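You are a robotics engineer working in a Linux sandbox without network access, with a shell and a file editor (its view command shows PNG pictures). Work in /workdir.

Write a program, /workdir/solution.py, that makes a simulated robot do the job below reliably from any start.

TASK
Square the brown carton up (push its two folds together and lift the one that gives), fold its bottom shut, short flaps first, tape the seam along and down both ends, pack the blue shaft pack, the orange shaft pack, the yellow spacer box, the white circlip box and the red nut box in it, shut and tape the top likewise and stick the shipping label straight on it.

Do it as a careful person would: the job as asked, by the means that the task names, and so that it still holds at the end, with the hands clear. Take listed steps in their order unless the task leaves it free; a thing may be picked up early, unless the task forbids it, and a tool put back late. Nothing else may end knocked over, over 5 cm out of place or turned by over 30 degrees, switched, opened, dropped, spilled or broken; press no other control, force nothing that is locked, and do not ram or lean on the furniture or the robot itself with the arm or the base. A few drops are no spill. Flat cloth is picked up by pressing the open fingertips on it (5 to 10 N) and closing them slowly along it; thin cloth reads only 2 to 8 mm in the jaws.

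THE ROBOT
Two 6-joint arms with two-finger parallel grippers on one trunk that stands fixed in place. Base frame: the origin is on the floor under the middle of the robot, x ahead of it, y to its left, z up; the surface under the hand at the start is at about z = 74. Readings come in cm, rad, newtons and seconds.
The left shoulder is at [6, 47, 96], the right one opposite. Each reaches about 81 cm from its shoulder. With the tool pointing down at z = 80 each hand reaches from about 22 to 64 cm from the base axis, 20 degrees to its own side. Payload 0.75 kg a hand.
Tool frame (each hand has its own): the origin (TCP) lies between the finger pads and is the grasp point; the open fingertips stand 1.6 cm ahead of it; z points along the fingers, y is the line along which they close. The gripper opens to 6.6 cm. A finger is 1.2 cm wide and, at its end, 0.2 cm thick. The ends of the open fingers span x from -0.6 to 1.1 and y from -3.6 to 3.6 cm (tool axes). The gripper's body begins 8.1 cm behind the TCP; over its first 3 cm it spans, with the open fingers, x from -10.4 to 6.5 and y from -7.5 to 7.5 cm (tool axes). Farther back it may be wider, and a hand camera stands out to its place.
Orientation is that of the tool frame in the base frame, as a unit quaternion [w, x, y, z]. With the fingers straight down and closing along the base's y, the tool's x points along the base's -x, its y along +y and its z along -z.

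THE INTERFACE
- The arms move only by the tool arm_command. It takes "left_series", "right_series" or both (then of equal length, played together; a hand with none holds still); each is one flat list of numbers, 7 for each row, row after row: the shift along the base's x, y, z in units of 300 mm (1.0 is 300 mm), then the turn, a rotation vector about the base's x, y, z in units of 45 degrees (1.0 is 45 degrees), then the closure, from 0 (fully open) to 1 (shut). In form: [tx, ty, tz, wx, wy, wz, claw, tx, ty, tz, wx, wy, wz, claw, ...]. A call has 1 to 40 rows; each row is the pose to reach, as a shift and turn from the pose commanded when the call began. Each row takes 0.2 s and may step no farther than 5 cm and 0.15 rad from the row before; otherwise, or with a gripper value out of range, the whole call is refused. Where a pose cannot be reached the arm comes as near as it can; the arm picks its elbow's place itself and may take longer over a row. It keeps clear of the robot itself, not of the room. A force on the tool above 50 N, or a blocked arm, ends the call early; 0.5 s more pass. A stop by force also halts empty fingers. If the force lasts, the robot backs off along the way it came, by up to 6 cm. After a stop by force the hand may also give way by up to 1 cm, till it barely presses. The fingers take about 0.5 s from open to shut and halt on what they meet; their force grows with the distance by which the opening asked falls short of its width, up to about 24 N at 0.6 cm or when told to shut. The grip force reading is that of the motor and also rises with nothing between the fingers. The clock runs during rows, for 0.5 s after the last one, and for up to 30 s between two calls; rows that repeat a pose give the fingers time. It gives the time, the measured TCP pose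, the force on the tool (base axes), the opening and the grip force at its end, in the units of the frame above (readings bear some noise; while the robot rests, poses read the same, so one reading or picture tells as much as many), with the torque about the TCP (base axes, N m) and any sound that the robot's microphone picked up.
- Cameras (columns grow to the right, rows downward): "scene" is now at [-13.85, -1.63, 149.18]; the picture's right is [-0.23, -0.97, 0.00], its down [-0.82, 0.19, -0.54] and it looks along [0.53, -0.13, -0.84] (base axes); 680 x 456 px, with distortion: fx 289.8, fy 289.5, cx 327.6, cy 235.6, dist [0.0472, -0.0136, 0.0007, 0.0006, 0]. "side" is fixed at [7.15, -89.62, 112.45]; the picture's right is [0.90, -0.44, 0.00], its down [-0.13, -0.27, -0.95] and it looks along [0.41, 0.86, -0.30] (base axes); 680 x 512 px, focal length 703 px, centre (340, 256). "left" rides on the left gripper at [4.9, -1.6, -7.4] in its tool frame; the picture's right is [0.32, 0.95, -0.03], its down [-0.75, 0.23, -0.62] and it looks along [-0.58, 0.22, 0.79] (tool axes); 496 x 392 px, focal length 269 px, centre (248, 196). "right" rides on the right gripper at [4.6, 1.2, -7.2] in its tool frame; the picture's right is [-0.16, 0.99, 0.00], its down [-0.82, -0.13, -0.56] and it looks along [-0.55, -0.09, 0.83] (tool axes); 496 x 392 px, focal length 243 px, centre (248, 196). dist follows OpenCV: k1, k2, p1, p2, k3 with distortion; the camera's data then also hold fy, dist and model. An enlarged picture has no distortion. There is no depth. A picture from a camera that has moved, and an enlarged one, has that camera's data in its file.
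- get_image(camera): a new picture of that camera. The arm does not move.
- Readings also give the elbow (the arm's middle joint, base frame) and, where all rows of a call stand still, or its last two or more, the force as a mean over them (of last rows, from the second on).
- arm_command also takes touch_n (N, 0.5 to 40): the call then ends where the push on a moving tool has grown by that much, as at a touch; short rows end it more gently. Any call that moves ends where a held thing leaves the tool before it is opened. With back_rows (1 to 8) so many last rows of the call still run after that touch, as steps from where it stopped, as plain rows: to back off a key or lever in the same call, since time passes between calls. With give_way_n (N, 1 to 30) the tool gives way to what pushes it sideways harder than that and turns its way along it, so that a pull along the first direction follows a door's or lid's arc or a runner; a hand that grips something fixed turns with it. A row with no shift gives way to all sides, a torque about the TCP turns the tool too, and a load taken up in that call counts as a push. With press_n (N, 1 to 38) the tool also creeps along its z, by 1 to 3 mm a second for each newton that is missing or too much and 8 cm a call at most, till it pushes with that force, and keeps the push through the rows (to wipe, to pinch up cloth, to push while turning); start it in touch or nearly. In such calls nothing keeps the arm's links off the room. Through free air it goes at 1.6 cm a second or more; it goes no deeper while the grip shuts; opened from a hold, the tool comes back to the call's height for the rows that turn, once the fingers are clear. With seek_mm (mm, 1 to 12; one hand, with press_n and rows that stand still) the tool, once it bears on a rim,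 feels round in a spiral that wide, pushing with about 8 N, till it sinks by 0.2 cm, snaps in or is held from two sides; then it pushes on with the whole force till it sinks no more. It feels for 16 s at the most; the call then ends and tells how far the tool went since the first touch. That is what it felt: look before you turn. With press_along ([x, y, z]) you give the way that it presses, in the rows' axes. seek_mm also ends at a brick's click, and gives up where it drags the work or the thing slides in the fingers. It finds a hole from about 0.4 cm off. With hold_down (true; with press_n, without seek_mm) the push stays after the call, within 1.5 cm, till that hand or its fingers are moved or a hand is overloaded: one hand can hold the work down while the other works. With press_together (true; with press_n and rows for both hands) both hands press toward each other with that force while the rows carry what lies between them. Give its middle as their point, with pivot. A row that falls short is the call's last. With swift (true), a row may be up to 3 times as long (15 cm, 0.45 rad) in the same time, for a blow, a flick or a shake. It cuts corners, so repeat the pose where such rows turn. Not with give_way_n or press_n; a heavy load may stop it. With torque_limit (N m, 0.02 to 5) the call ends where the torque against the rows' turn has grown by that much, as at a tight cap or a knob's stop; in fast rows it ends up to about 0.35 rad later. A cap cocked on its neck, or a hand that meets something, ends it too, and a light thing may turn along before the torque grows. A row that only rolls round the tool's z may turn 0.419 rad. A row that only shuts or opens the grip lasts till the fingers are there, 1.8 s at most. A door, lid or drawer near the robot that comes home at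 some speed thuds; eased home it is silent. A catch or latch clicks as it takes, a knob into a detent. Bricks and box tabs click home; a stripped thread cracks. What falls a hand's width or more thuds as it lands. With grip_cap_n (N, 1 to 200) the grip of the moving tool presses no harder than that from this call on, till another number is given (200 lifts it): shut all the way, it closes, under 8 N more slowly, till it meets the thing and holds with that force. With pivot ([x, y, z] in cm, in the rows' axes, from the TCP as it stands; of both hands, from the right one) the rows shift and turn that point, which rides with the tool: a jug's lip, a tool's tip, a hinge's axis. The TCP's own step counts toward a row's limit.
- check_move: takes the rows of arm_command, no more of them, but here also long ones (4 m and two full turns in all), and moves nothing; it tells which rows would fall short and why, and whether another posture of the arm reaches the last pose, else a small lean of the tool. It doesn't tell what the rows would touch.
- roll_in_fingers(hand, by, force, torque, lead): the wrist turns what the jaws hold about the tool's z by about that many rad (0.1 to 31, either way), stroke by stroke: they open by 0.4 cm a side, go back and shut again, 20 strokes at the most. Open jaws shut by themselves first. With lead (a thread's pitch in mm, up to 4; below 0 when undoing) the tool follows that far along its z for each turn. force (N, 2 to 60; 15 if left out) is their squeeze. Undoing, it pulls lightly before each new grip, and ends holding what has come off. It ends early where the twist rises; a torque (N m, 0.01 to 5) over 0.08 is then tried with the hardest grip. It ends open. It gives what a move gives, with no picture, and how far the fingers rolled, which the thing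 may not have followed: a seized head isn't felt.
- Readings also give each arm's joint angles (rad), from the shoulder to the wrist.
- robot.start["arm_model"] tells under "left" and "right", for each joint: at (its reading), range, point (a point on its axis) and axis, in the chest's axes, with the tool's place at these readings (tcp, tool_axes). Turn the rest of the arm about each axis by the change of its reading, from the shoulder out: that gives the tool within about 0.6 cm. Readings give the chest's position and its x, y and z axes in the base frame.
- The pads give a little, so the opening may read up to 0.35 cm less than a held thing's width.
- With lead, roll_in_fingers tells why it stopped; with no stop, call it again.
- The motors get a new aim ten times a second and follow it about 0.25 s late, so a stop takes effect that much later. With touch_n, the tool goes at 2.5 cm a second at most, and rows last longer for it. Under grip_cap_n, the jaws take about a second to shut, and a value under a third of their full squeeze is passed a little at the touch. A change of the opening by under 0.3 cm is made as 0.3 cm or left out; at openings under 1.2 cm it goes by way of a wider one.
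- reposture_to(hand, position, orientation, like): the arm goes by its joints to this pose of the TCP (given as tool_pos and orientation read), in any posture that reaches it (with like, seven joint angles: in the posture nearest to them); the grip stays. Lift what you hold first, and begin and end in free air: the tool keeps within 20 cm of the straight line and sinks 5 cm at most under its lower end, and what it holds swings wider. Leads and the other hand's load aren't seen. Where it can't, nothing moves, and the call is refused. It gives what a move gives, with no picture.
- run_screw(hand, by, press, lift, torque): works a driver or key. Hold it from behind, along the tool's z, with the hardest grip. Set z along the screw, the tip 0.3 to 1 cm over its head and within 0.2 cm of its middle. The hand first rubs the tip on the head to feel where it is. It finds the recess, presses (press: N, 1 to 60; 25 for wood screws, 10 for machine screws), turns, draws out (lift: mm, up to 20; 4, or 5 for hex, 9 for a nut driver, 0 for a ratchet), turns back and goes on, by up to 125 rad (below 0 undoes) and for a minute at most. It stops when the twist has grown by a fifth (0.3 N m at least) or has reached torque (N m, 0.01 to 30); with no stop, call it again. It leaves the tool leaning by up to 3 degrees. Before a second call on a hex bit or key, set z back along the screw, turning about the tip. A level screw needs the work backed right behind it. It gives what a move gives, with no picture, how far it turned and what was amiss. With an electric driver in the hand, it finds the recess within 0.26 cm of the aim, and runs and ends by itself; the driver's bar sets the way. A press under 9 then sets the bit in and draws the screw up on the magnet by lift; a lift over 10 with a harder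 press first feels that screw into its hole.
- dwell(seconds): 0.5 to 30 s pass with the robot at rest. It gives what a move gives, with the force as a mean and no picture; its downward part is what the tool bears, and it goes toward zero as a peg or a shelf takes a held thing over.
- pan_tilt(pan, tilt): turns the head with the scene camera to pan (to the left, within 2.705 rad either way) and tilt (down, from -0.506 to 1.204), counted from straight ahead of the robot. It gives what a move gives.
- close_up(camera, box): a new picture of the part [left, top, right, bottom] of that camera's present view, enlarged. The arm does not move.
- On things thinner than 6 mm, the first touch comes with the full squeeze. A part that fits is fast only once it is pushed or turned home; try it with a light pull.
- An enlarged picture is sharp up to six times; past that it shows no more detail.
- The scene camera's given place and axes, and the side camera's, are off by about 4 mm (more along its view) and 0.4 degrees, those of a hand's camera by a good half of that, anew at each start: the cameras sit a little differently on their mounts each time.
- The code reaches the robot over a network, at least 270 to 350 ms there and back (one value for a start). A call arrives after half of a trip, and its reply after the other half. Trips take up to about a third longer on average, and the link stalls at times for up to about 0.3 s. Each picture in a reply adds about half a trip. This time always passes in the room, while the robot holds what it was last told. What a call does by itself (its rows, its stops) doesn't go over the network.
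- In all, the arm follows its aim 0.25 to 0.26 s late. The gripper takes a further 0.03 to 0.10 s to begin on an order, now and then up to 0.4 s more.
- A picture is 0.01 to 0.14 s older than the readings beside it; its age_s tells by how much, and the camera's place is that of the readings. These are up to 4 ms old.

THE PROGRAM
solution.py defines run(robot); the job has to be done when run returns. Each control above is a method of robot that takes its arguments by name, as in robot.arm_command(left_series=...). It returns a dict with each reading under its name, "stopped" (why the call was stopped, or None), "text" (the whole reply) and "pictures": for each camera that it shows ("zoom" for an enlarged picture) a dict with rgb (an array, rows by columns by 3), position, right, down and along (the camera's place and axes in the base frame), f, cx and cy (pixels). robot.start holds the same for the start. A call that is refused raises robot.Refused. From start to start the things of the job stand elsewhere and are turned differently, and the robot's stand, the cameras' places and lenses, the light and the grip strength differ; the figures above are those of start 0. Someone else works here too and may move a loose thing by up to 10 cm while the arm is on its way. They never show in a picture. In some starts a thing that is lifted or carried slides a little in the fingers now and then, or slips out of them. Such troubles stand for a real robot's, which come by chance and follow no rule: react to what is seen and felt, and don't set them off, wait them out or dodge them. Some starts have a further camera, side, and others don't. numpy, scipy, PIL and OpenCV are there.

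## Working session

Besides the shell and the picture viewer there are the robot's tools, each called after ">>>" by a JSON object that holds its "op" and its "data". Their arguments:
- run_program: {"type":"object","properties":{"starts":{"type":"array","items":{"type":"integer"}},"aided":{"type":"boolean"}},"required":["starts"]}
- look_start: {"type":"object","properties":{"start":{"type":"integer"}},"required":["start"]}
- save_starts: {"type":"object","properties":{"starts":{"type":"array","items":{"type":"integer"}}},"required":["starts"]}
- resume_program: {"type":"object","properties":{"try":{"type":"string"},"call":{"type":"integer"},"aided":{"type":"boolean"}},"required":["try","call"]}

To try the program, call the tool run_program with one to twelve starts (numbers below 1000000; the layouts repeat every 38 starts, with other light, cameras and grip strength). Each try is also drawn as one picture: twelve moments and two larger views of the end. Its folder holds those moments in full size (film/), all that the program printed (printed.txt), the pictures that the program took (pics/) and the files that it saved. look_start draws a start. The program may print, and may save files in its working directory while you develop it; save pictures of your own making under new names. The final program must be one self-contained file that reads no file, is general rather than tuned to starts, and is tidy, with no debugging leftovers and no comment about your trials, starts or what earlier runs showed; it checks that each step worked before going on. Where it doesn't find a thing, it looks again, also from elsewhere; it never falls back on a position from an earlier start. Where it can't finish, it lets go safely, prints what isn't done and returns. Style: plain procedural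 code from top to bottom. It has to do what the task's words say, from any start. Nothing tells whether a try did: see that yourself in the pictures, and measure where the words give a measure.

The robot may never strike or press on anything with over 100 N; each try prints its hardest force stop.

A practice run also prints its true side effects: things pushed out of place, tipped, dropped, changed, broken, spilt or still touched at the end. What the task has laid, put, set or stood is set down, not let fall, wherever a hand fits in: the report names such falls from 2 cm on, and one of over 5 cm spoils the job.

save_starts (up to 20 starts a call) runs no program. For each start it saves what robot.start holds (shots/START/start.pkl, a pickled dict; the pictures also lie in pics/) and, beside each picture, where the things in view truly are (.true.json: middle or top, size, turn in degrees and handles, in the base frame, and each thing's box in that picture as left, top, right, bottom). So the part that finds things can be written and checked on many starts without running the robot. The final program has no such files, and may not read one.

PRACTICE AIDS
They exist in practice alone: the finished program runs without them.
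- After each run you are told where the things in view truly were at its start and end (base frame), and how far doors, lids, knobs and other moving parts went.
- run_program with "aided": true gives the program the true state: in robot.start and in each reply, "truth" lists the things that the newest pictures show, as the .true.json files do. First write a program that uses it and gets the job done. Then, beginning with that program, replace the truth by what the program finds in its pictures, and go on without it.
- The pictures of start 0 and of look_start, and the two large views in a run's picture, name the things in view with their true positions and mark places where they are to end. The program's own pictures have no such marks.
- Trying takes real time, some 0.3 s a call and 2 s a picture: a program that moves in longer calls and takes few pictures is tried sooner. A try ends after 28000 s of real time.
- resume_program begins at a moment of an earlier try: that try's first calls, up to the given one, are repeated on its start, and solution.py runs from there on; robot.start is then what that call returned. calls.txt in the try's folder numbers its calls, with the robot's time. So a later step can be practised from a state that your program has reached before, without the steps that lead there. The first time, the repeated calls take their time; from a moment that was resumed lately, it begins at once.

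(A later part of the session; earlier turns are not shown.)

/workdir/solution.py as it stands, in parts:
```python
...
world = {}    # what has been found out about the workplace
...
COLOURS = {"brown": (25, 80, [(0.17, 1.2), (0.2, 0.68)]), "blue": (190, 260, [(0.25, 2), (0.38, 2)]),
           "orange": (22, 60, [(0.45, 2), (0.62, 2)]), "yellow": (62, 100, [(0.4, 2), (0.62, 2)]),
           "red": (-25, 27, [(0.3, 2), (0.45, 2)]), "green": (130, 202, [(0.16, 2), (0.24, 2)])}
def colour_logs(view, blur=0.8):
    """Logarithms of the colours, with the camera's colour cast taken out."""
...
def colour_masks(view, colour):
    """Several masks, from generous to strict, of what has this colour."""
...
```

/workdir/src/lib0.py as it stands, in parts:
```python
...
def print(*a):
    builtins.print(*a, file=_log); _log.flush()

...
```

```bash
cd /workdir && cat prog/c_outline.py && cat prog/b_look.py && sed -n 1,60p runs/160_start803871/calls.txt | cut -c1-130
```

```text
# ------------------------------------------------------------------ outlines in pictures

# Hue range and the ranges of saturation to try, both of log(red / green) and log(green / blue).
COLOURS = {"brown": (25, 80, [(0.17, 1.2), (0.2, 0.68)]), "blue": (190, 260, [(0.25, 2), (0.38, 2)]),
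           "orange": (22, 60, [(0.45, 2), (0.62, 2)]), "yellow": (62, 100, [(0.4, 2), (0.62, 2)]),
           "red": (-25, 27, [(0.3, 2), (0.45, 2)]), "green": (130, 202, [(0.16, 2), (0.24, 2)])}


def colour_logs(view, blur=0.8):
    """Logarithms of the colours, with the camera's colour cast taken out."""
    logs = np.log(cv2.GaussianBlur(view["rgb"].astype(np.float32), (0, 0), blur) + 8)
    if view["camera"] not in world["casts"]:
        pale = logs[(np.ptp(logs, axis=2) < 0.3) & (logs.max(2) < 5.5)]
        pale = pale[pale.mean(1) > np.percentile(pale.mean(1), 95) - 0.8]
        world["casts"][view["camera"]] = np.median(pale - pale.mean(1, keepdims=True), 0)
    return logs - world["casts"][view["camera"]]


def colour_masks(view, colour):
    """Several masks, from generous to strict, of what has this colour."""
    logs = colour_logs(view)
    warm, yellow = logs[..., 0] - logs[..., 1], logs[..., 1] - logs[..., 2]
    hue, saturation, light = (np.degrees(np.arctan2(yellow, warm)) + 60) % 360 - 60, np.hypot(warm, yellow), logs.mean(2)
    if colour == "white":
        brightest = np.percentile(light, 99.7)
        masks = [(saturation < 0.25) & (light > brightest - less) for less in (0.62, 0.5, 0.4, 0.31, 0.23, 0.16, 0.1)]
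    else:
        low, high, ranges = COLOURS[colour]
        masks = [(hue > low) & (hue < high) & (saturation > least) & (saturation < most) for least, most in ranges]
    if colour == "orange" and masks[1].any():   # in bright light it is as pale as the carton, but redder
        masks.append(masks[0] & (logs[..., 0] > np.percentile(logs[masks[1], 0], 70) - 0.12))
    return [cv2.medianBlur(mask.astype(np.uint8), 3) for mask in masks]


def pixels_per_cm(view, point):
    return view["focal"][0] / project(view, np.asarray(point))[1]


def point_at(view, pixel, height):
    """Where the line of sight through a pixel of an undistorted picture comes to this height."""
    place, axes = camera_pose(view)
    ray = axes @ np.append((pixel - view["centre"]) / view["focal"], 1)
    return place + ray * (height - place[2]) / min(ray[2], -1e-3)


def silhouette(view, parts):
    """Mask of a shape that is given as a list of convex parts, each by its corners."""
    mask = np.zeros(view["rgb"].shape[:2], np.uint8)
    for part in parts:
        cv2.fillConvexPoly(mask, cv2.convexHull(np.int32(16 * project(view, part)[0].clip(-9999, 9999))), 1, shift=4)
    return mask


def hidden_part(view, screens=()):
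    """Mask of the picture's rim and of what the robot and the given convex parts may cover."""
    platform = [np.array([[x, y, PLATFORM_TOP] for x in (8, PLATFORM_FRONT) for y in (-62, 62)])] * (view["camera"] == "scene")
    hidden = cv2.dilate(silhouette(view, [*screens, *platform]), np.ones((9, 9), np.uint8))
    cv2.rectangle(hidden, (0, 0), hidden.shape[::-1], 1, 6)
    for hand in HANDS:
        middles, radii = arm_balls(hand, view["joints"][hand][None], view["openings"][hand], loaded=False)
        upper_arm = np.linspace(shoulder(hand), arm_points(hand, view["joints"][hand])[3], 6)
        pixels, depths = project(view, np.vstack([middles[0], upper_arm]))
        for pixel, depth, radius in zip(pixels, depths, 1.15 * np.r_[radii, [5] * 6] + 0.4):
            if depth > 1.3 * radius:
                cv2.circle(hidden, np.int32(pixel).tolist(), int(radius * view["focal"][0] / depth), 1, -1)
    return hidden > 0


def outline_gaps(view, pose, parts, pixels):
    """How many pixels outside a shape's outline each of the pixels lies."""
    gaps = []
    for part in parts:
        corners = project(view, part, pose)[0]
        corners = corners[cv2.convexHull(corners.astype(np.float32), returnPoints=False)[:, 0]]
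        normals = unit((np.roll(corners, -1, 0) - corners) @ [[0, -1], [1, 0]] + 1e-12)
        gaps.append((pixels @ normals.T - (corners * normals).sum(1)).max(1))
    return np.min(gaps, 0)


def edge_pixels(mask, hidden):
    """The visible pixels on a mask's outer edges, and their outward directions."""
    contours = cv2.findContours(mask, cv2.RETR_EXTERNAL, cv2.CHAIN_APPROX_NONE)[0]
    contours = [contour for contour in contours if len(contour) > 20]
    filled = cv2.GaussianBlur(cv2.drawContours(np.zeros(mask.shape, np.float32), contours, -1, 1, -1), (0, 0), 1.5)
    pixels = np.vstack([np.zeros((0, 2), int)] + [contour[:, 0] for contour in contours])
    columns, rows = pixels[~hidden[pixels[:, 1], pixels[:, 0]]].T
    outward = unit(1e-9 - np.stack(np.gradient(filled)[::-1], -1)[rows, columns])
    return np.column_stack([columns, rows]) + outward / 2, outward


def fit_outline(view, edges, hidden, shape, guesses, spread, tolerance=0.17):
    """Fits shape(numbers) to edges, from the best of the guesses on, which hold to about spread.

    Gives the numbers, the share of the shape's visible outline that the edges confirm, and that share of its whole outline.
    """
    pose, middle = camera_pose(view), np.vstack(shape(guesses[0])).mean(0)
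    scale = pixels_per_cm(view, middle)
    pixels, outward = (part[::max(1, int(0.2 * scale))] for part in edges)

    def matching(numbers, reach):
        gaps, beyond = outline_gaps(view, pose, shape(numbers), np.vstack([pixels, pixels + outward])).reshape(2, -1)
        return pixels[(np.abs(gaps) < reach * scale + 1) & (beyond - gaps > 0.8)]

    def misfit(steps, near, reach):
        gaps = outline_gaps(view, pose, shape(guess + steps * spread), near) / (0.3 * reach * scale)
        return np.r_[np.sign(gaps) * np.sqrt(np.log1p(gaps ** 2)), steps]

    guess = np.array(max(guesses, key=lambda numbers: len(matching(numbers, 1.5))), float)
    steps = np.zeros(len(guess))
    for reach in (3.0, 1.0, 0.4):
        steps = least_squares(misfit, steps, args=(matching(guess + steps * spread, reach), reach), max_nfev=12, ftol=1e-3).x
    numbers = guess + steps * spread
    own = silhouette(view, shape(numbers))
    whole, visible = (edge_pixels(own, part)[0] for part in (np.zeros_like(hidden), hidden))
    matched = (cKDTree(edges[0]).query(visible)[0] < tolerance * scale + 1).sum()
    return numbers, matched / (len(visible) + 1), matched / (len(whole) + 1)


def best_fit(view, colour, hidden, shape, guesses, spread, tolerance=0.17):
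    """The best fit of a shape to any of a colour's masks."""
    return max((fit_outline(view, edge_pixels(mask, hidden), hidden, shape, guesses, np.array(spread), tolerance)
                for mask in colour_masks(view, colour)), key=lambda fit: fit[1] * fit[2])
# ------------------------------------------------------------------ cameras

def as_view(picture, camera):
    """A picture with its camera's place and axes (columns: right, down, along) as reported."""
    return {"rgb": np.ascontiguousarray(picture["rgb"], np.uint8), "camera": camera,
            "place": np.array(picture["position"], float),
            "axes": np.array([picture["right"], picture["down"], picture["along"]], float).T,
            "focal": np.array([picture["f"], picture.get("fy", picture["f"])], float),
            "centre": np.array([picture["cx"], picture["cy"]], float) - 0.5,
            "dist": picture.get("dist", [0] * 5), "joints": {hand: joints_now(hand) for hand in HANDS},
            "openings": {hand: float(reading(hand, "width")) for hand in HANDS}}


def camera_pose(view, correction=None):
    """Where a view's camera is, and its axes, by the calibration."""
    hand = view["camera"]
    if hand in HANDS:
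        tip, axes = arm_points(hand, view["joints"][hand])[:2]
        read_tip, read_axes = arm_points(hand, view["joints"][hand], AS_BUILT)[:2]
        return tip + axes @ read_axes.T @ (view["place"] - read_tip), axes @ read_axes.T @ view["axes"]
    correction = world["camera"] if correction is None else correction
    return view["place"] + correction[:3], matrix_of(correction[3:]) @ view["axes"]


def project(view, points, pose=None):
    """Pixels (column, row) of points, and their depths."""
    place, axes = pose or camera_pose(view)
    local = (points - place) @ axes
    depth = np.maximum(local[..., 2], 0.5)
    x, y = local[..., 0] / depth, local[..., 1] / depth
    k1, k2, p1, p2, k3 = view["dist"]
    r2 = np.minimum(x * x + y * y, 2.5)
    radial = 1 + r2 * (k1 + r2 * (k2 + r2 * k3))
    bent = np.stack([x * radial + 2 * p1 * x * y + p2 * (r2 + 2 * x * x), y * radial + p1 * (r2 + 2 * y * y) + 2 * p2 * x * y], -1)
    return bent * view["focal"] + view["centre"], depth


def look(camera):
    view = as_view(ask("get_image", camera=camera)["pictures"][camera], camera)
    if camera == "scene":
        world["overview"] = dict(view, rgb=None, shape=view["rgb"].shape)
    return view


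def look_closely(points, border):
    """An enlarged scene picture that takes in the points and a border round them."""
    overview = world["overview"]
    size = np.array(overview["shape"][1::-1], float)
    pixels, depths = project(overview, np.reshape(points, (-1, 3)))
    span = np.ptp(pixels, axis=0) + 2 * border * overview["focal"] / depths.min()
    span = size * np.clip((span / size).max(), 1 / 6, 1)
    corner = np.clip((pixels.min(0) + pixels.max(0) - span) / 2, 0, size - span)
    box = [int(round(value)) for value in (*corner, *(corner + span))]
    return as_view(ask("close_up", camera="scene", box=box)["pictures"]["zoom"], "scene")
1 0.9 s reposture_to
2 2.0 s reposture_to
3 6.1 s arm_command
4 8.6 s arm_command
5 10.1 s pan_tilt
6 10.4 s get_image
7 11.0 s close_up
8 11.5 s close_up
9 12.0 s close_up
10 15.9 s close_up
11 20.3 s close_up
12 21.6 s close_up
13 22.3 s close_up
14 23.9 s pan_tilt
15 24.2 s get_image
16 24.8 s close_up
17 25.3 s close_up
18 25.8 s close_up
19 26.6 s close_up
20 27.3 s close_up
21 30.5 s arm_command
22 30.8 s get_image
23 34.2 s arm_command
24 34.5 s get_image
25 37.8 s arm_command
26 38.2 s get_image
27 40.7 s arm_command
28 41.1 s get_image
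29 45.0 s arm_command
30 45.3 s get_image
31 47.9 s arm_command
32 48.3 s get_image
33 51.8 s arm_command
34 52.1 s get_image
35 55.6 s arm_command
36 55.9 s get_image
37 60.1 s arm_command
38 63.7 s arm_command
39 65.2 s pan_tilt
40 65.5 s get_image
41 66.0 s close_up
42 66.6 s close_up
43 67.1 s close_up
44 68.0 s close_up
45 68.6 s close_up
46 70.8 s arm_command
47 72.0 s arm_command
48 73.7 s arm_command
49 75.0 s arm_command
50 76.6 s arm_command
51 77.9 s arm_command
52 79.5 s arm_command
53 80.8 s arm_command
54 82.5 s arm_command
55 84.0 s pan_tilt
56 84.3 s get_image
57 84.9 s close_up
58 85.4 s close_up
59 85.9 s close_up
60 90.4 s close_up
```

```bash
cd /workdir && cat prog/n_run.py && cat prog/e_calibrate.py | sed -n 100,191p
```

```text
# ------------------------------------------------------------------ the job

def back_away(hand):
    """Draws a hand back from what it is near, as far as that goes on a straight line."""
    with contextlib.suppress(Trouble):
        for _ in range(4):
            if clearance(hand, arms[hand]["joints"][None], arms[hand]["opening"])[0] < 2.5:
                withdraw(hand, 5)


def free_hand(hand):
    """Puts back what a hand still holds, lets go of the rest and parks the arm."""
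    name = arms[hand]["holds"]
    if name and gripped(hand, name) and carried_frame(hand)[0][2] > things[name][0][2] + 1:
        back_away(hand)
        put_down(hand, things[name])
    else:
        if name:
            note_place(name, lying_under(name, carried_frame(hand)))
        release(hand, min(float(reading(hand, "width")) + 2.5, FULL_OPENING))
    back_away(hand)
    park(hand)


def free_hands():
    """Brings both hands clear after a step has gone wrong."""
    for action in [lambda: exert(left=0 * Z, right=0 * Z)] + [functools.partial(free_hand, hand) for hand in HANDS[::-1] * 2]:
        try:
            action()
        except Trouble as trouble:
            note("RECOVERY", str(trouble))  # dev
            print(f"While clearing the hands: {trouble}.")


def run(robot):
    wake_up(robot)
    steps = [("finding the things", survey),
             ("making room", make_room),
             ("squaring the carton up", square_up),
             ("standing it on its top", stand_up),
             ("laying the tape gun ready", lambda: slide_gun([GUN_SLANT])),
             ("bringing the carton to the taping place", lambda: carry_by_flaps(world["taping place"])),
             ("shutting and taping its bottom", seal),
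             ("bringing it to the packing place", lambda: carry_by_ends(world["packing place"])),
             ("turning it over", lambda: carry_by_ends(world["packing place"], 1)),
             ("spreading its flaps", splay_flaps),
             *[(f"packing the {name}", functools.partial(pack, name)) for name in PACKS + BOXES],
             ("bringing it back to the taping place", lambda: carry_by_flaps(world["taping place"])),
             ("shutting and taping its top", seal),
             ("putting the tape gun back", put_gun_back),
             ("sticking the label on", stick_label)]
    failures = 0
    steps = dev_steps(steps)  # dev
    while steps and failures < 8:
        try:
            steps[0][1]()
            steps, failures = steps[1:], 0
            DEV["left"] = len(steps); ckpt(steps[0][0] if steps else "DONE")  # dev
        except Trouble as trouble:
            dev_trouble(trouble)  # dev
            print(f"Trouble in {steps[0][0]}: {trouble}.")
            failures += 1
            free_hands()
    if steps:
        print("Not done: " + ", ".join(title for title, _ in steps) + ".")


def calibrate():
    """Finds where the fingertips truly are for given joint readings, as the scene camera sees them."""
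    overview = look("scene")
    sights, explained = {hand: [] for hand in HANDS}, dict.fromkeys(HANDS, 0)
    for count in (12, 6, 7):
        for hand in (hand for hand in HANDS if explained[hand] < 38):
            postures = showing_postures(hand, overview, count)
            while postures:
                postures.sort(key=lambda joints: -np.abs(joints - arms[hand]["joints"]).max())
                travel_to_posture(hand, postures.pop(), arms[hand]["opening"])
                sights[hand] += fingertip_sights(hand)
            park(hand)
        explained = fit_calibration(overview, sights)
        if min(explained.values()) >= 38:
            return
    raise Trouble("the scene camera does not make out the fingertips")


def feel_table():
    """Finds the table's height by a light touch on the flat carton, beside its left fold."""
    middle, axes, half = find(CARTON)

    def route(slant, across):
        spot = middle + axes @ [-19.5, across, 0.7]
        return [(spot + up * Z, tool(lean((spot - shoulder("left")) * FLAT, slant), x=-Z), 0) for up in (6, 0, -2)]

    def wrist_bent(option):
        return abs(postures_for("left", *(part[None] for part in route(*option)[1][:2]))[0, 0, 4]) > 0.25

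    poses = route(*roomiest("left", filter(wrist_bent, itertools.product((40, 30, 50, 20), (0, -4, -9))), route, (CARTON, "table")))
    spot, fingers, _ = poses[1]
    travel("left", poses)
    move(left=[(spot + 1.5 * Z, fingers, 0)])
    for depth in (0.6, 1.1, 1.6, 2.1):
        move(step=0.5, hold=1, left=[(spot - depth * Z, fingers, 0)])
        height = pose_now("left")[0][2]
        show("touch", ["left"])  # dev
        if felt := height > spot[2] - depth + 0.55:
            break
    move(left=[(spot + 8 * Z, fingers, 0)])
    park("left")
    if not felt or shift_between(find(CARTON), (middle, axes, half)) > 2:
        raise Trouble("the carton is not felt where it is seen")
    world.update({"table": height - 1.06 + 0.6 * fingers[2, 0], "table felt": True})
    note("table", world["table"], "by size", middle[2] - half[2])  # dev


def find_table():
    """Finds the green mat, and with it the table's edges and two places for the carton that both hands reach."""
    def shape(numbers):
        return [corners_of(np.array([*numbers[:2], world["table"] + MAT]), turn(Z, numbers[2]), [24, 15, 0])]

    middle, axes, _ = things[CARTON]
    guesses = [np.add([*middle[:2], yaw_of(axes[:, 0])], shift) for shift in itertools.product((-4, 0, 4), range(-6, 7, 3), range(-20, 21, 5))]
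    view = look_closely(corners_of(*things[CARTON]), 10)
    hidden = hidden_part(view, as_parts([block for name in things for block in solids[name]]))
    (x, y, yaw), agreement, _ = best_fit(view, "green", hidden, shape, guesses, [3, 3, 10])
    dev_view("mat", view, parts=shape([x, y, yaw])); note("mat", x, y, yaw, agreement, _)  # dev
    if agreement < 0.5:
        raise Trouble("the mat is not to be found")
    note_table(np.array([x, y, world["table"]]), turn(Z, yaw))


def note_table(mat_middle, axes):
    """The table's top goes on for 30 cm to the left of the mat, and for 3 cm in front of it."""
    world["mat"] = (mat_middle, axes, np.array([24.0, 15.0, 99.0]))
    world["table top"] = (mat_middle + 17 * axes[:, 1], axes, np.array([54.0, 35.0, 99.0]))
    front = mat_middle - 18 * axes[:, 1]
    edge = front[0] - (front[1] + 4) * axes[0, 0] / axes[1, 0]
    ahead = max(np.clip(edge - 23, -2, 0), edge - 30)
    world["packing place"] = np.array([35 + ahead, min(0.6 * ahead, max(mat_middle[1] + 19, -4)), -90])
    packs = np.vstack([outline_of(things[name]) for name in PACKS])
    steady = min(edge + 11.5, 42.0)   # nearer than this, the left hand's push would tip the carton over the mat's edge
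    places = [np.array([x, np.interp(x, [39, 43], [-17, -15]), -52.5]) for x in np.maximum(np.linspace(37.5, 35, 6), steady)]
    world["taping place"] = max(places, key=lambda place: min(gap_to(packs, [(*standing_frame(*place), CARTON_HALF + 20 * Z)]).min(), 1.8))


def survey():
    """Finds all things roughly, calibrates clear of them, and then finds them exactly."""
    solids["back of the table"] = [([102, 0, 90], np.eye(3), [25, 100, 25])]
    names = (CARTON, LABEL, GUN, *PACKS, *sorted(BOXES, key=lambda name: "white" in name))
    views = look_around()
    for name in names:
        if not searched_out(name, views):
            find(name)
    calibrate()
    feel_table()
    for name in names:
        find(name)
    find_table()
```

```bash
cd /workdir && ls runs/160_start803871/pics | head -40; cat tools/pc.py; python3 tools/pc.py runs/160_start803871 3 0.62 7 8 9 12 13 19
```

```text
000_left.json
000_left.png
000_right.json
000_right.png
000_scene.json
000_scene.png
000_side.json
000_side.png
007_scene.json
007_scene.png
008_zoom.json
008_zoom.png
009_zoom.json
009_zoom.png
010_zoom.json
010_zoom.png
011_zoom.json
011_zoom.png
013_zoom.json
013_zoom.png
014_zoom.json
014_zoom.png
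016_zoom.json
016_zoom.png
018_scene.json
018_scene.png
019_zoom.json
019_zoom.png
020_zoom.json
020_zoom.png
021_zoom.json
021_zoom.png
022_zoom.json
022_zoom.png
023_zoom.json
023_zoom.png
026_left.json
026_left.png
028_left.json
028_left.png
# pc.py RUN cols scale call... : pictures taken at these calls
import sys,glob,cv2,numpy as np
d='/workdir/runs/'+sys.argv[1]; cols=int(sys.argv[2]); sc=float(sys.argv[3])
calls=[int(l.split()[0]) for l in open(d+'/calls.txt') if l[0].isdigit() and l.split()[3] in ('close_up','get_image')]
pics=sorted((f for f in glob.glob(d+'/pics/*.png') if not f.split('/')[-1].startswith('000')),key=lambda f:int(f.split('/')[-1].split('_')[0]))
print(len(calls),len(pics)); m=dict(zip(calls[::-1],pics[::-1])); ims=[]
for c in map(int,sys.argv[4:]):
    i=cv2.resize(cv2.imread(m[c]),(int(680*sc),int(455*sc)),interpolation=cv2.INTER_AREA); cv2.putText(i,str(c),(5,22),0,0.7,(0,255,255),2); ims.append(i)
ims+=[0*ims[0]]*(-len(ims)%cols)
cv2.imwrite('/workdir/v/a.png',np.vstack([np.hstack(ims[k:k+cols]) for k in range(0,len(ims),cols)]))Traceback (most recent call last):
  File "/workdir/tools/pc.py", line 4, in <module>
    calls=[int(l.split()[0]) for l in open(d+'/calls.txt') if l[0].isdigit() and l.split()[3] in ('close_up','get_image')]
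                                      ~~~~^^^^^^^^^^^^^^^^
FileNotFoundError: [Errno 2] No such file or directory: '/workdir/runs/runs/160_start803871/calls.txt'
```

View /workdir/v/a.png

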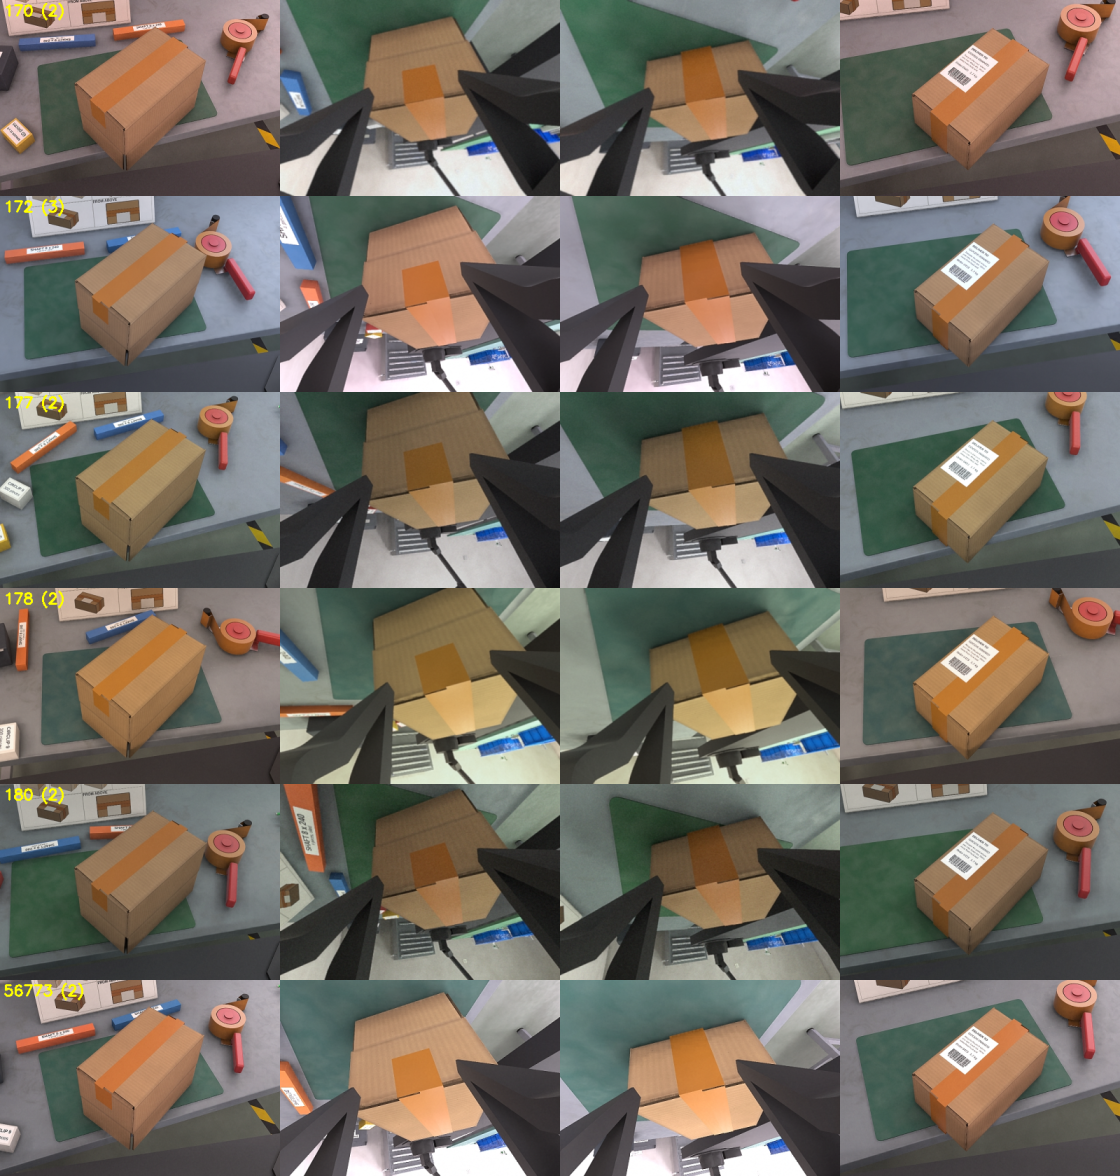

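```bash
cd /workdir && python3 tools/pc.py 160_start803871 3 0.62 9 12 13 19 20 44
```

```text
224 224
```

View /workdir/v/a.png

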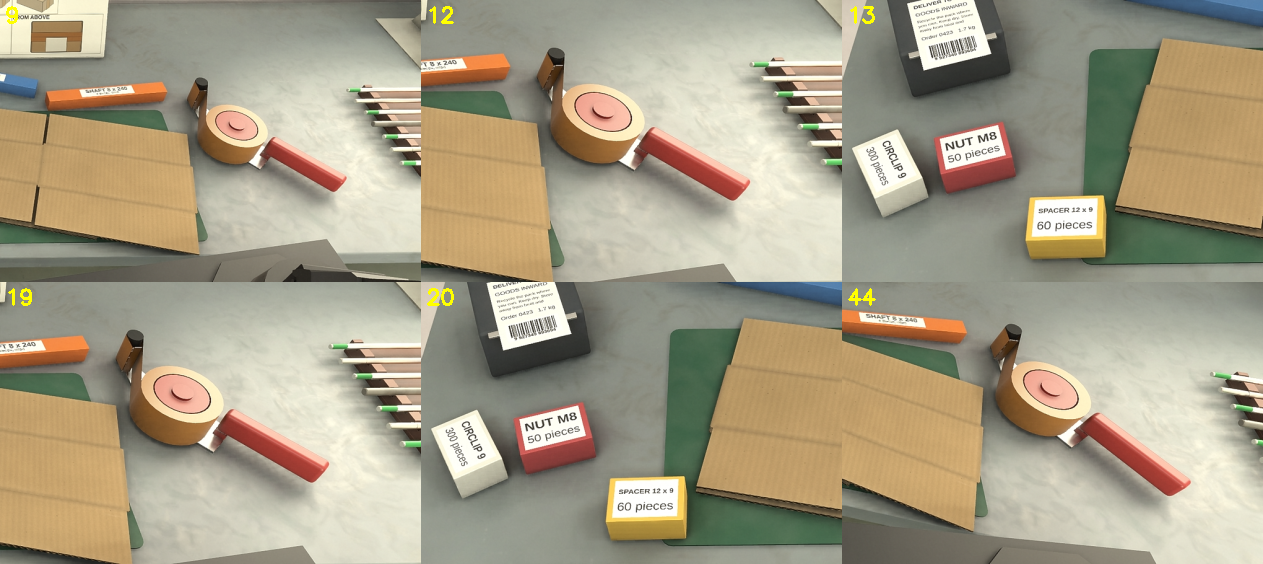

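```bash
cd /workdir && ls tools exp | tr '\n' ' ' && cat > /tmp/m.py <<'E'
import sys; sys.path.insert(0,'/workdir')
import solution as S, cv2, numpy as np
S.world.update(casts={})
def v(f): return dict(rgb=cv2.imread('/workdir/runs/160_start803871/pics/'+f)[...,::-1].copy(),camera='scene')
S.colour_logs(v('008_zoom.png')); print(S.world['casts'])
w=v('014_zoom.png'); l=S.colour_logs(w)
for name,(x,y) in dict(hub=(270,175),hub2=(320,195),rim=(240,180),handle=(440,260),table=(450,120),roll=(270,245)).items():
    a,b=l[y,x,0]-l[y,x,1],l[y,x,1]-l[y,x,2]; print(name,w['rgb'][y,x],np.degrees(np.arctan2(b,a)).round(),np.hypot(a,b).round(2))
S.COLOURS['red']=(-25,27,[(0.17,2),(0.3,2),(0.45,2)])
m=S.colour_masks(w,'red'); cv2.imwrite('/workdir/v/a.png',cv2.resize(np.hstack([w['rgb'][...,::-1]]+[np.dstack([k*255]*3) for k in m[:2]]),None,fx=.6,fy=.6))
E
python3 /tmp/m.py; grep -n '"red"\|colour_masks\|name.split' solution.py
```

```text
exp: all.py crack.py dig1.py dig2.py dig3.py dig4.py dig5.py dig6.py dig7.py e1.py e10.py e11.py e12.py e13.py e14.py e15.py e16.py e17.py e18.py e19.py e2.py e20.py e21.py e22.py e23.py e24.py e25.py e26.py e27.py e28.py e29.py e3.py e30.py e31.py e32.py e33.py e34.py e35.py e36.py e37.py e38.py e39.py e4.py e40.py e41.py e42.py e43.py e44.py e45.py e46.py e47.py e48.py e49.py e5.py e50.py e6.py e7.py e8.py e9.py f1.py f10.py f11.py f12.py f13.py f2.py f3.py f4.py f5.py f6.py f7.py f8.py f9.py go.py one.py probe.py probe2.py probe3.py probe4.py roll.py sol_124.py sol_134.py sol_146dev.py sq.py sq2.py sq3.py stick1.py stick2.py stick3.py t.py t1.py x.py  tools: boxstat.py build.py cal1.py cal2.py catch.py check.py draws.py dropstat.py dry.py dry2.py dry3.py dryall.sh ed.py env.py fakes.py far.py fiterr.py fitk.py geo.py guns.json j.py l.sh lag.py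 last.sh last4.py lay.py lint.py map.py mats.json mk.py mont.py p.py packstat.py pc.py pick.py plot.py pv.py q.py s.sh scan.py sheet.sh sn.py snaps.py t.sh tapes.py tip.py tq.py trace.py vw.py w.py w2.py wb.py whitereg.py {'scene': array([ 0.01673555,  0.03331709, -0.05024195], dtype=float32)}
hub [240 169 148] 6.0 0.36
hub2 [251 191 168] 7.0 0.28
rim [240 198 148] 44.0 0.28
handle [176  69  58] 4.0 0.91
table [223 223 203] 14.0 0.02
roll [133  90  45] 55.0 0.66
672:           "red": (-25, 27, [(0.3, 2), (0.45, 2)]), "green": (130, 202, [(0.16, 2), (0.24, 2)])}
685:def colour_masks(view, colour):
788:                for mask in colour_masks(view, colour)), key=lambda fit: fit[1] * fit[2])
879:    brown = colour_masks(view, "brown")[0]
880:    for mask in colour_masks(view, name.split()[0]):
941:    numbers, agreement, seen = max((best_fit(view, name.split()[0], hidden, lambda n: looks_of(name, block(n))[k], guesses, spread)
1878:    numbers, agreement, seen = best_fit(view, name.split()[0], hidden, shape, guesses, [0.5, 0.1, 0.4, 2, 8, 4 if name == GUN else 0.5])
2579:            _, agreement, seen = best_fit(view, name.split()[0], hidden_part(view), lambda n: as_parts([(start + n[:3], axes @ turn(Z, n[3]), half)]),
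```

View /workdir/v/a.png

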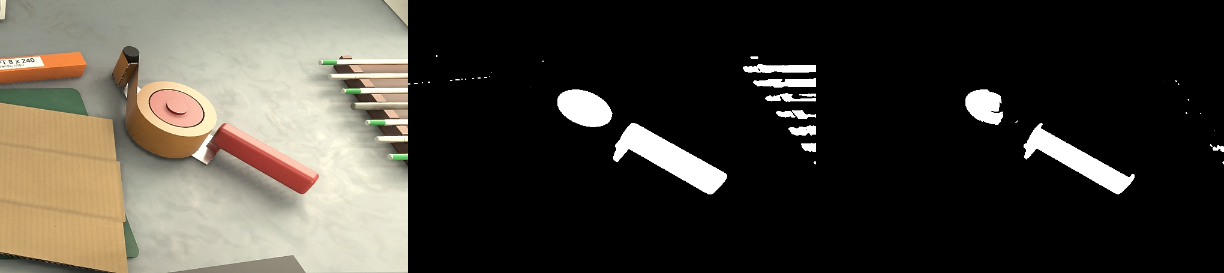

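View /workdir/runs/160_start768005/film.png

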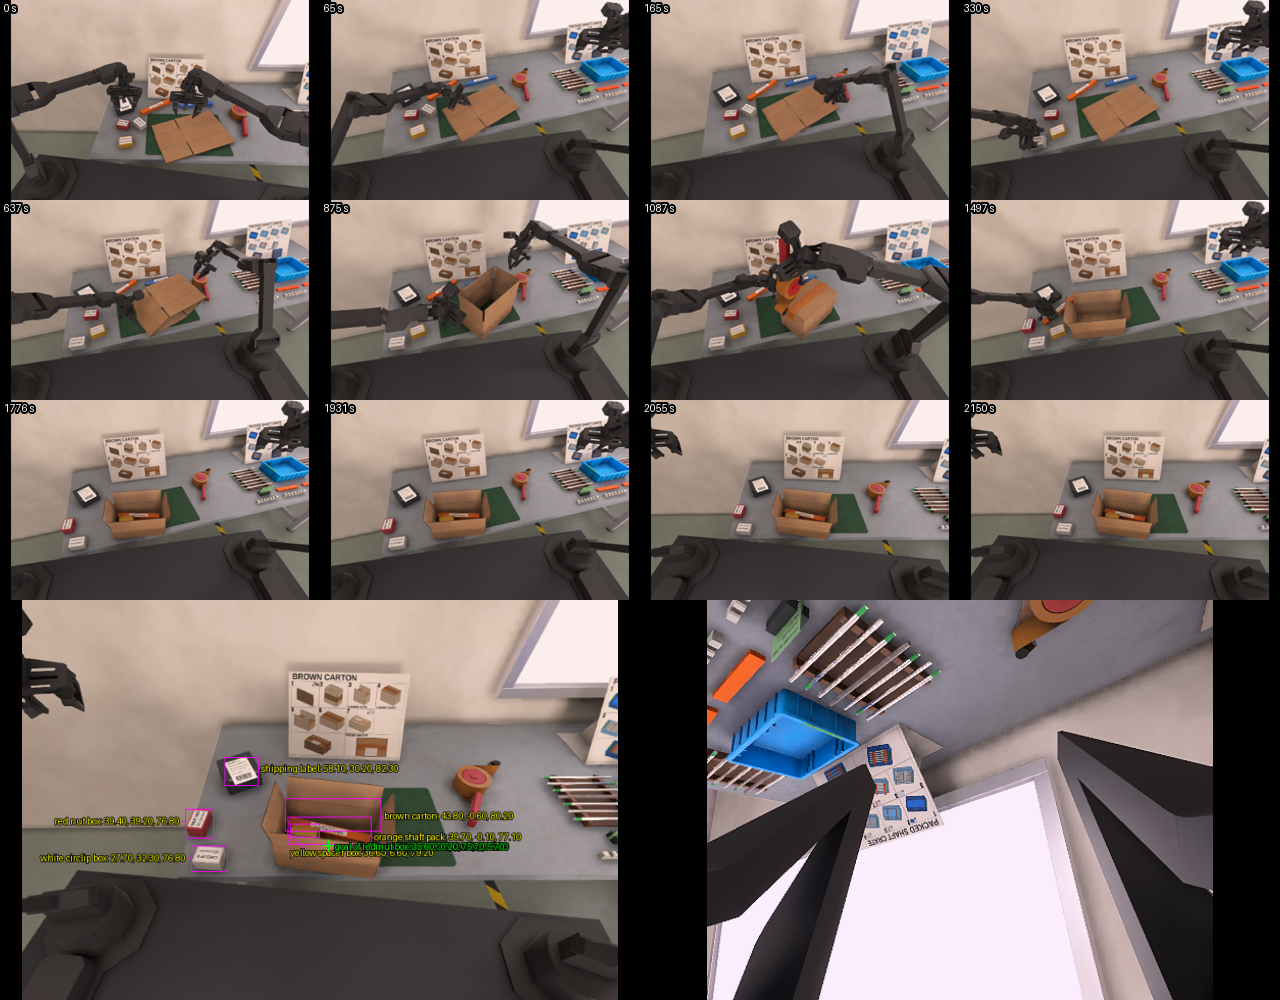

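```bash
cd /workdir && cat prog/i_take.py
```

```text
# ------------------------------------------------------------------ taking things and setting them down

GUN_GRIP, GUN_ROLLER, GUN_HANDLE = np.array([-3.3, -1.7, -1.4]), np.array([14.5, -5.15, 0.0]), 2.4
GUN_SLANT = 38   # leaning so, the fingers lie along enough of the handle to hold it against the roller's push
GUN_SLANTS, GUN_SWIVELS = range(GUN_SLANT, -15, -6), (0, 7, -7)
LIKELY_WEIGHTS = {**dict.fromkeys(PACKS, 5.5), **dict(zip(BOXES, (3.0, 1.6, 3.0))), GUN: 3.5, LABEL: 0.0}
SQUEEZE_PER_WEIGHT = {**dict(zip(PACKS, (3.0, 2.55))), **dict.fromkeys(BOXES, 3.3)}


def check_unmoved(hand, name):
    """Looks at a thing from the hand that is about to take it. Where two sightings differ by little, their mean is taken."""
    before, view = things[name][0], look(hand)
    if not (confirmed(name, view) or confirmed(name, look_closely(corners_of(*things[name]), 5))):
        spotted(name, view, 0.8)
        raise Trouble(f"the {name} was moved")
    middle, axes, half = things[name]
    if length(middle - before) < 0.9:
        note_place(name, ((middle + before) / 2, axes, half))


def come_around(hand, name, route):
    """Takes a hand through the first two poses of route() to a thing, and watches on the way that this stays where it is."""
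    travel(hand, route())
    for last in (False, True):
        check_unmoved(hand, name)
        move(**{hand: route()[1:2]})
        as_seen = things[name]
        if last or confirmed(name, look(hand)):
            return note_place(name, as_seen)
        note("NEAR", name)  # dev
        move(**{hand: route()[:1]})


def gripped(hand, name):
    width = GUN_HANDLE if name == GUN else 2 * things[name][2][1]
    return -1.0 < reading(hand, "width") - width < 1.4


def balls_of(blocks):
    """Rows of x, y, z and radius of balls that fill the blocks."""
    return np.array([[*(middle + way * axes[:, 0]), length(half[1:])] for middle, axes, half in blocks
                     for way in np.linspace(-1, 1, int(half[0] / half[1]) + 1) * (half[0] - half[1])])


def note_grip(hand, name, frame):
    """Notes that a hand holds a thing whose middle and axes are now as the frame gives them."""
    (tip, fingers), (middle, axes) = pose_now(hand), frame[:2]
    balls = balls_of(gun_blocks(middle, axes) if name == GUN else [(middle, axes, things[name][2])])
    balls[:, :3] = (balls[:, :3] - tip) @ fingers
    arms[hand].update({"holds": name, "grip": ((tip - middle) @ axes, axes.T @ fingers), "load": balls, "weight": world["weights"][name],
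                       "weight point": (middle - tip) @ fingers, "working point": (middle + axes @ GUN_ROLLER * (name == GUN) - tip) @ fingers})
    solids.pop(name, None)


def squeeze(hand, name):
    """Shuts the jaws as hard as a thing needs it. The grip for a heavy pack or box would crush a light one."""
    set_jaws(0, [hand], 200 if name == GUN else float(np.clip(SQUEEZE_PER_WEIGHT[name] * world["weights"][name], 8, 17)))


def close_on(hand, name):
    """Shuts the jaws on a thing, which squares itself up between them."""
    if held_up_by(hand) > 0.8:
        raise Trouble(f"the fingers do not get round the {name}")
    squeeze(hand, name)
    show("grip " + name, [hand])  # dev
    if not gripped(hand, name):
        raise Trouble(f"the {name} is not in the jaws")
    (tip, fingers), (middle, axes, _) = pose_now(hand), things[name]
    squared = matrix_of(np.cross(axes[:, 1], fingers[:, 1]) * np.sign(axes[:, 1] @ fingers[:, 1])) @ axes
    offset = (tip - middle) @ axes * [1, 0, 1] + GUN_GRIP * Y * (name == GUN)
    note_grip(hand, name, (tip - squared @ offset, squared))
    things[name], arms[hand]["first grip"] = lying_under(name, carried_frame(hand)), arms[hand]["grip"]


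def reach_round(hand, name, route):
    """Brings the open jaws round a thing. route() gives the poses that lead there, from where the thing was last seen."""
    come_around(hand, name, lambda: route() + [(route()[-1][0] + 5 * Z, *route()[-1][1:])])
    move(step=0.7, hold=1, **{hand: route()[2:]})


def rise(hand, up):
    """Raises a hand slowly and gives the height at which it comes to rest."""
    move(step=0.5, hold=2, **{hand: [shifted(hand, up * Z)]})
    return reading(hand, "tool_pos")[2]


def weigh(hand, name, sag):
    """Notes a box as heavier, and grips it harder, if the hand has come to rest lower with it than without it."""
    levers = point_rates(hand, arms[hand]["joints"][None], np.zeros(3))[1][0, 2]
    give = (levers ** 2 * (1 + LOAD_FRICTION) / JOINT_STIFFNESS).sum() / 100
    arms[hand]["weight"] = world["weights"][name] = arms[hand]["weight"] + np.clip(0.75 * sag / give, 0, 0.75 * LIKELY_WEIGHTS[name])
    note("weighed", name, sag / give, world["weights"][name])  # dev
    squeeze(hand, name)


def take(hand, name, route):
    """Grips a thing and lifts it."""
    def lift(up):
        height = rise(hand, up)
        show("trial" if up == 2 else "lifted", [hand])  # dev
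        if held_up_by(hand) < -1.2:
            spare = strength_to_spare(hand, *pose_now(hand), arms[hand]["weight"])
            world["weights"][name] += 0.8 + np.clip(spare / 7, 0, 0.8 if name in PACKS else 2)
            move(step=0.5, **{hand: [on_table]})
            raise Trouble(f"the {name} is too heavy at this reach")
        return height

    reach_round(hand, name, route)
    heights_when_empty = [rise(hand, up) for up in (2, -2) if name in BOXES]
    close_on(hand, name)
    on_table = pose_sent(hand)
    height = lift(2)
    if name in BOXES:
        weigh(hand, name, heights_when_empty[0] - height)
    lift(8 if name == GUN else 3)
    if not gripped(hand, name):
        raise Trouble(f"the {name} has slipped out")


def holding_at(hand, frame):
    """The pose that brings what a hand holds to this middle and these axes."""
    return in_frame(frame, *arms[hand]["grip"], arms[hand]["opening"])


def carried_frame(hand):
    (tip, fingers), (offset, grip) = pose_now(hand), arms[hand]["grip"]
    return tip - fingers @ grip.T @ offset, fingers @ grip.T


def lying_under(name, frame):
    """A thing as it would lie on the table right under this middle and these axes."""
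    return frame[0] * FLAT + things[name][0][2] * Z, turn(Z, yaw_of(frame[1][:, 0])), things[name][2]


def see_in_hand(hand):
    """Corrects the noted grip by a picture, since a thing may slide or swing between the pads."""
    name, (middle, axes), grip = arms[hand]["holds"], carried_frame(hand), arms[hand]["grip"][0]
    if not gripped(hand, name):
        raise Trouble(f"the {name} has slipped out")

    def block(numbers):
        turned = axes @ matrix_of(np.radians(numbers[3:]))
        return middle + axes @ (grip + numbers[:3]) - turned @ grip, turned, things[name][2]

    def shape(numbers):
        return looks_of(name, block(numbers))[0]

    guesses = [np.array([0, 0, 0, 0, swing, 0]) for swing in (0, 6, -6, 12, -12, 18, -18, 25, -25, 33, -33)]
    view = look_closely(np.vstack(shape(guesses[0])), 5)
    hidden = hidden_part(view, as_parts(solids[CARTON]) if middle[2] < things[CARTON][0][2] + 5 else ())
    numbers, agreement, seen = best_fit(view, name.split()[0], hidden, shape, guesses, [0.5, 0.1, 0.4, 2, 8, 4 if name == GUN else 0.5])
    dev_view("held", view, parts=shape(numbers)); note("in hand", name, numbers, agreement, seen, dev_off(name, block(numbers)))  # dev
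    if agreement > 0.65 and seen > 0.25:
        note_grip(hand, name, block(numbers))


def put_down(hand, block):
    """Sets what a hand holds on the table, to lie like this block. The table rights a gun that has tilted in the jaws."""
    if arms[hand]["holds"] == GUN:
        arms[hand]["grip"] = arms[hand]["first grip"]
    route = [holding_at(hand, (block[0] + up * Z, block[1])) for up in (10 if arms[hand]["holds"] == GUN else 5, 3, 1, 0.5, 0)]
    travel(hand, route)
    move(step=1, **{hand: route[1:2]})
    for pose in route[2:]:
        move(step=0.5, hold=1, **{hand: [pose]})
        note("lowered", held_up_by(hand))  # dev
        if held_up_by(hand) > 0.6:
            break
    leave(hand, block)


def leave(hand, block):
    note_place(arms[hand]["holds"], block)
    release(hand, FULL_OPENING)
    withdraw(hand, 7)


def release(hand, opening):
    let_go_of_load(hand)
    move(hold=1, **{hand: [pose_sent(hand)]})
    set_jaws(opening, [hand])
```

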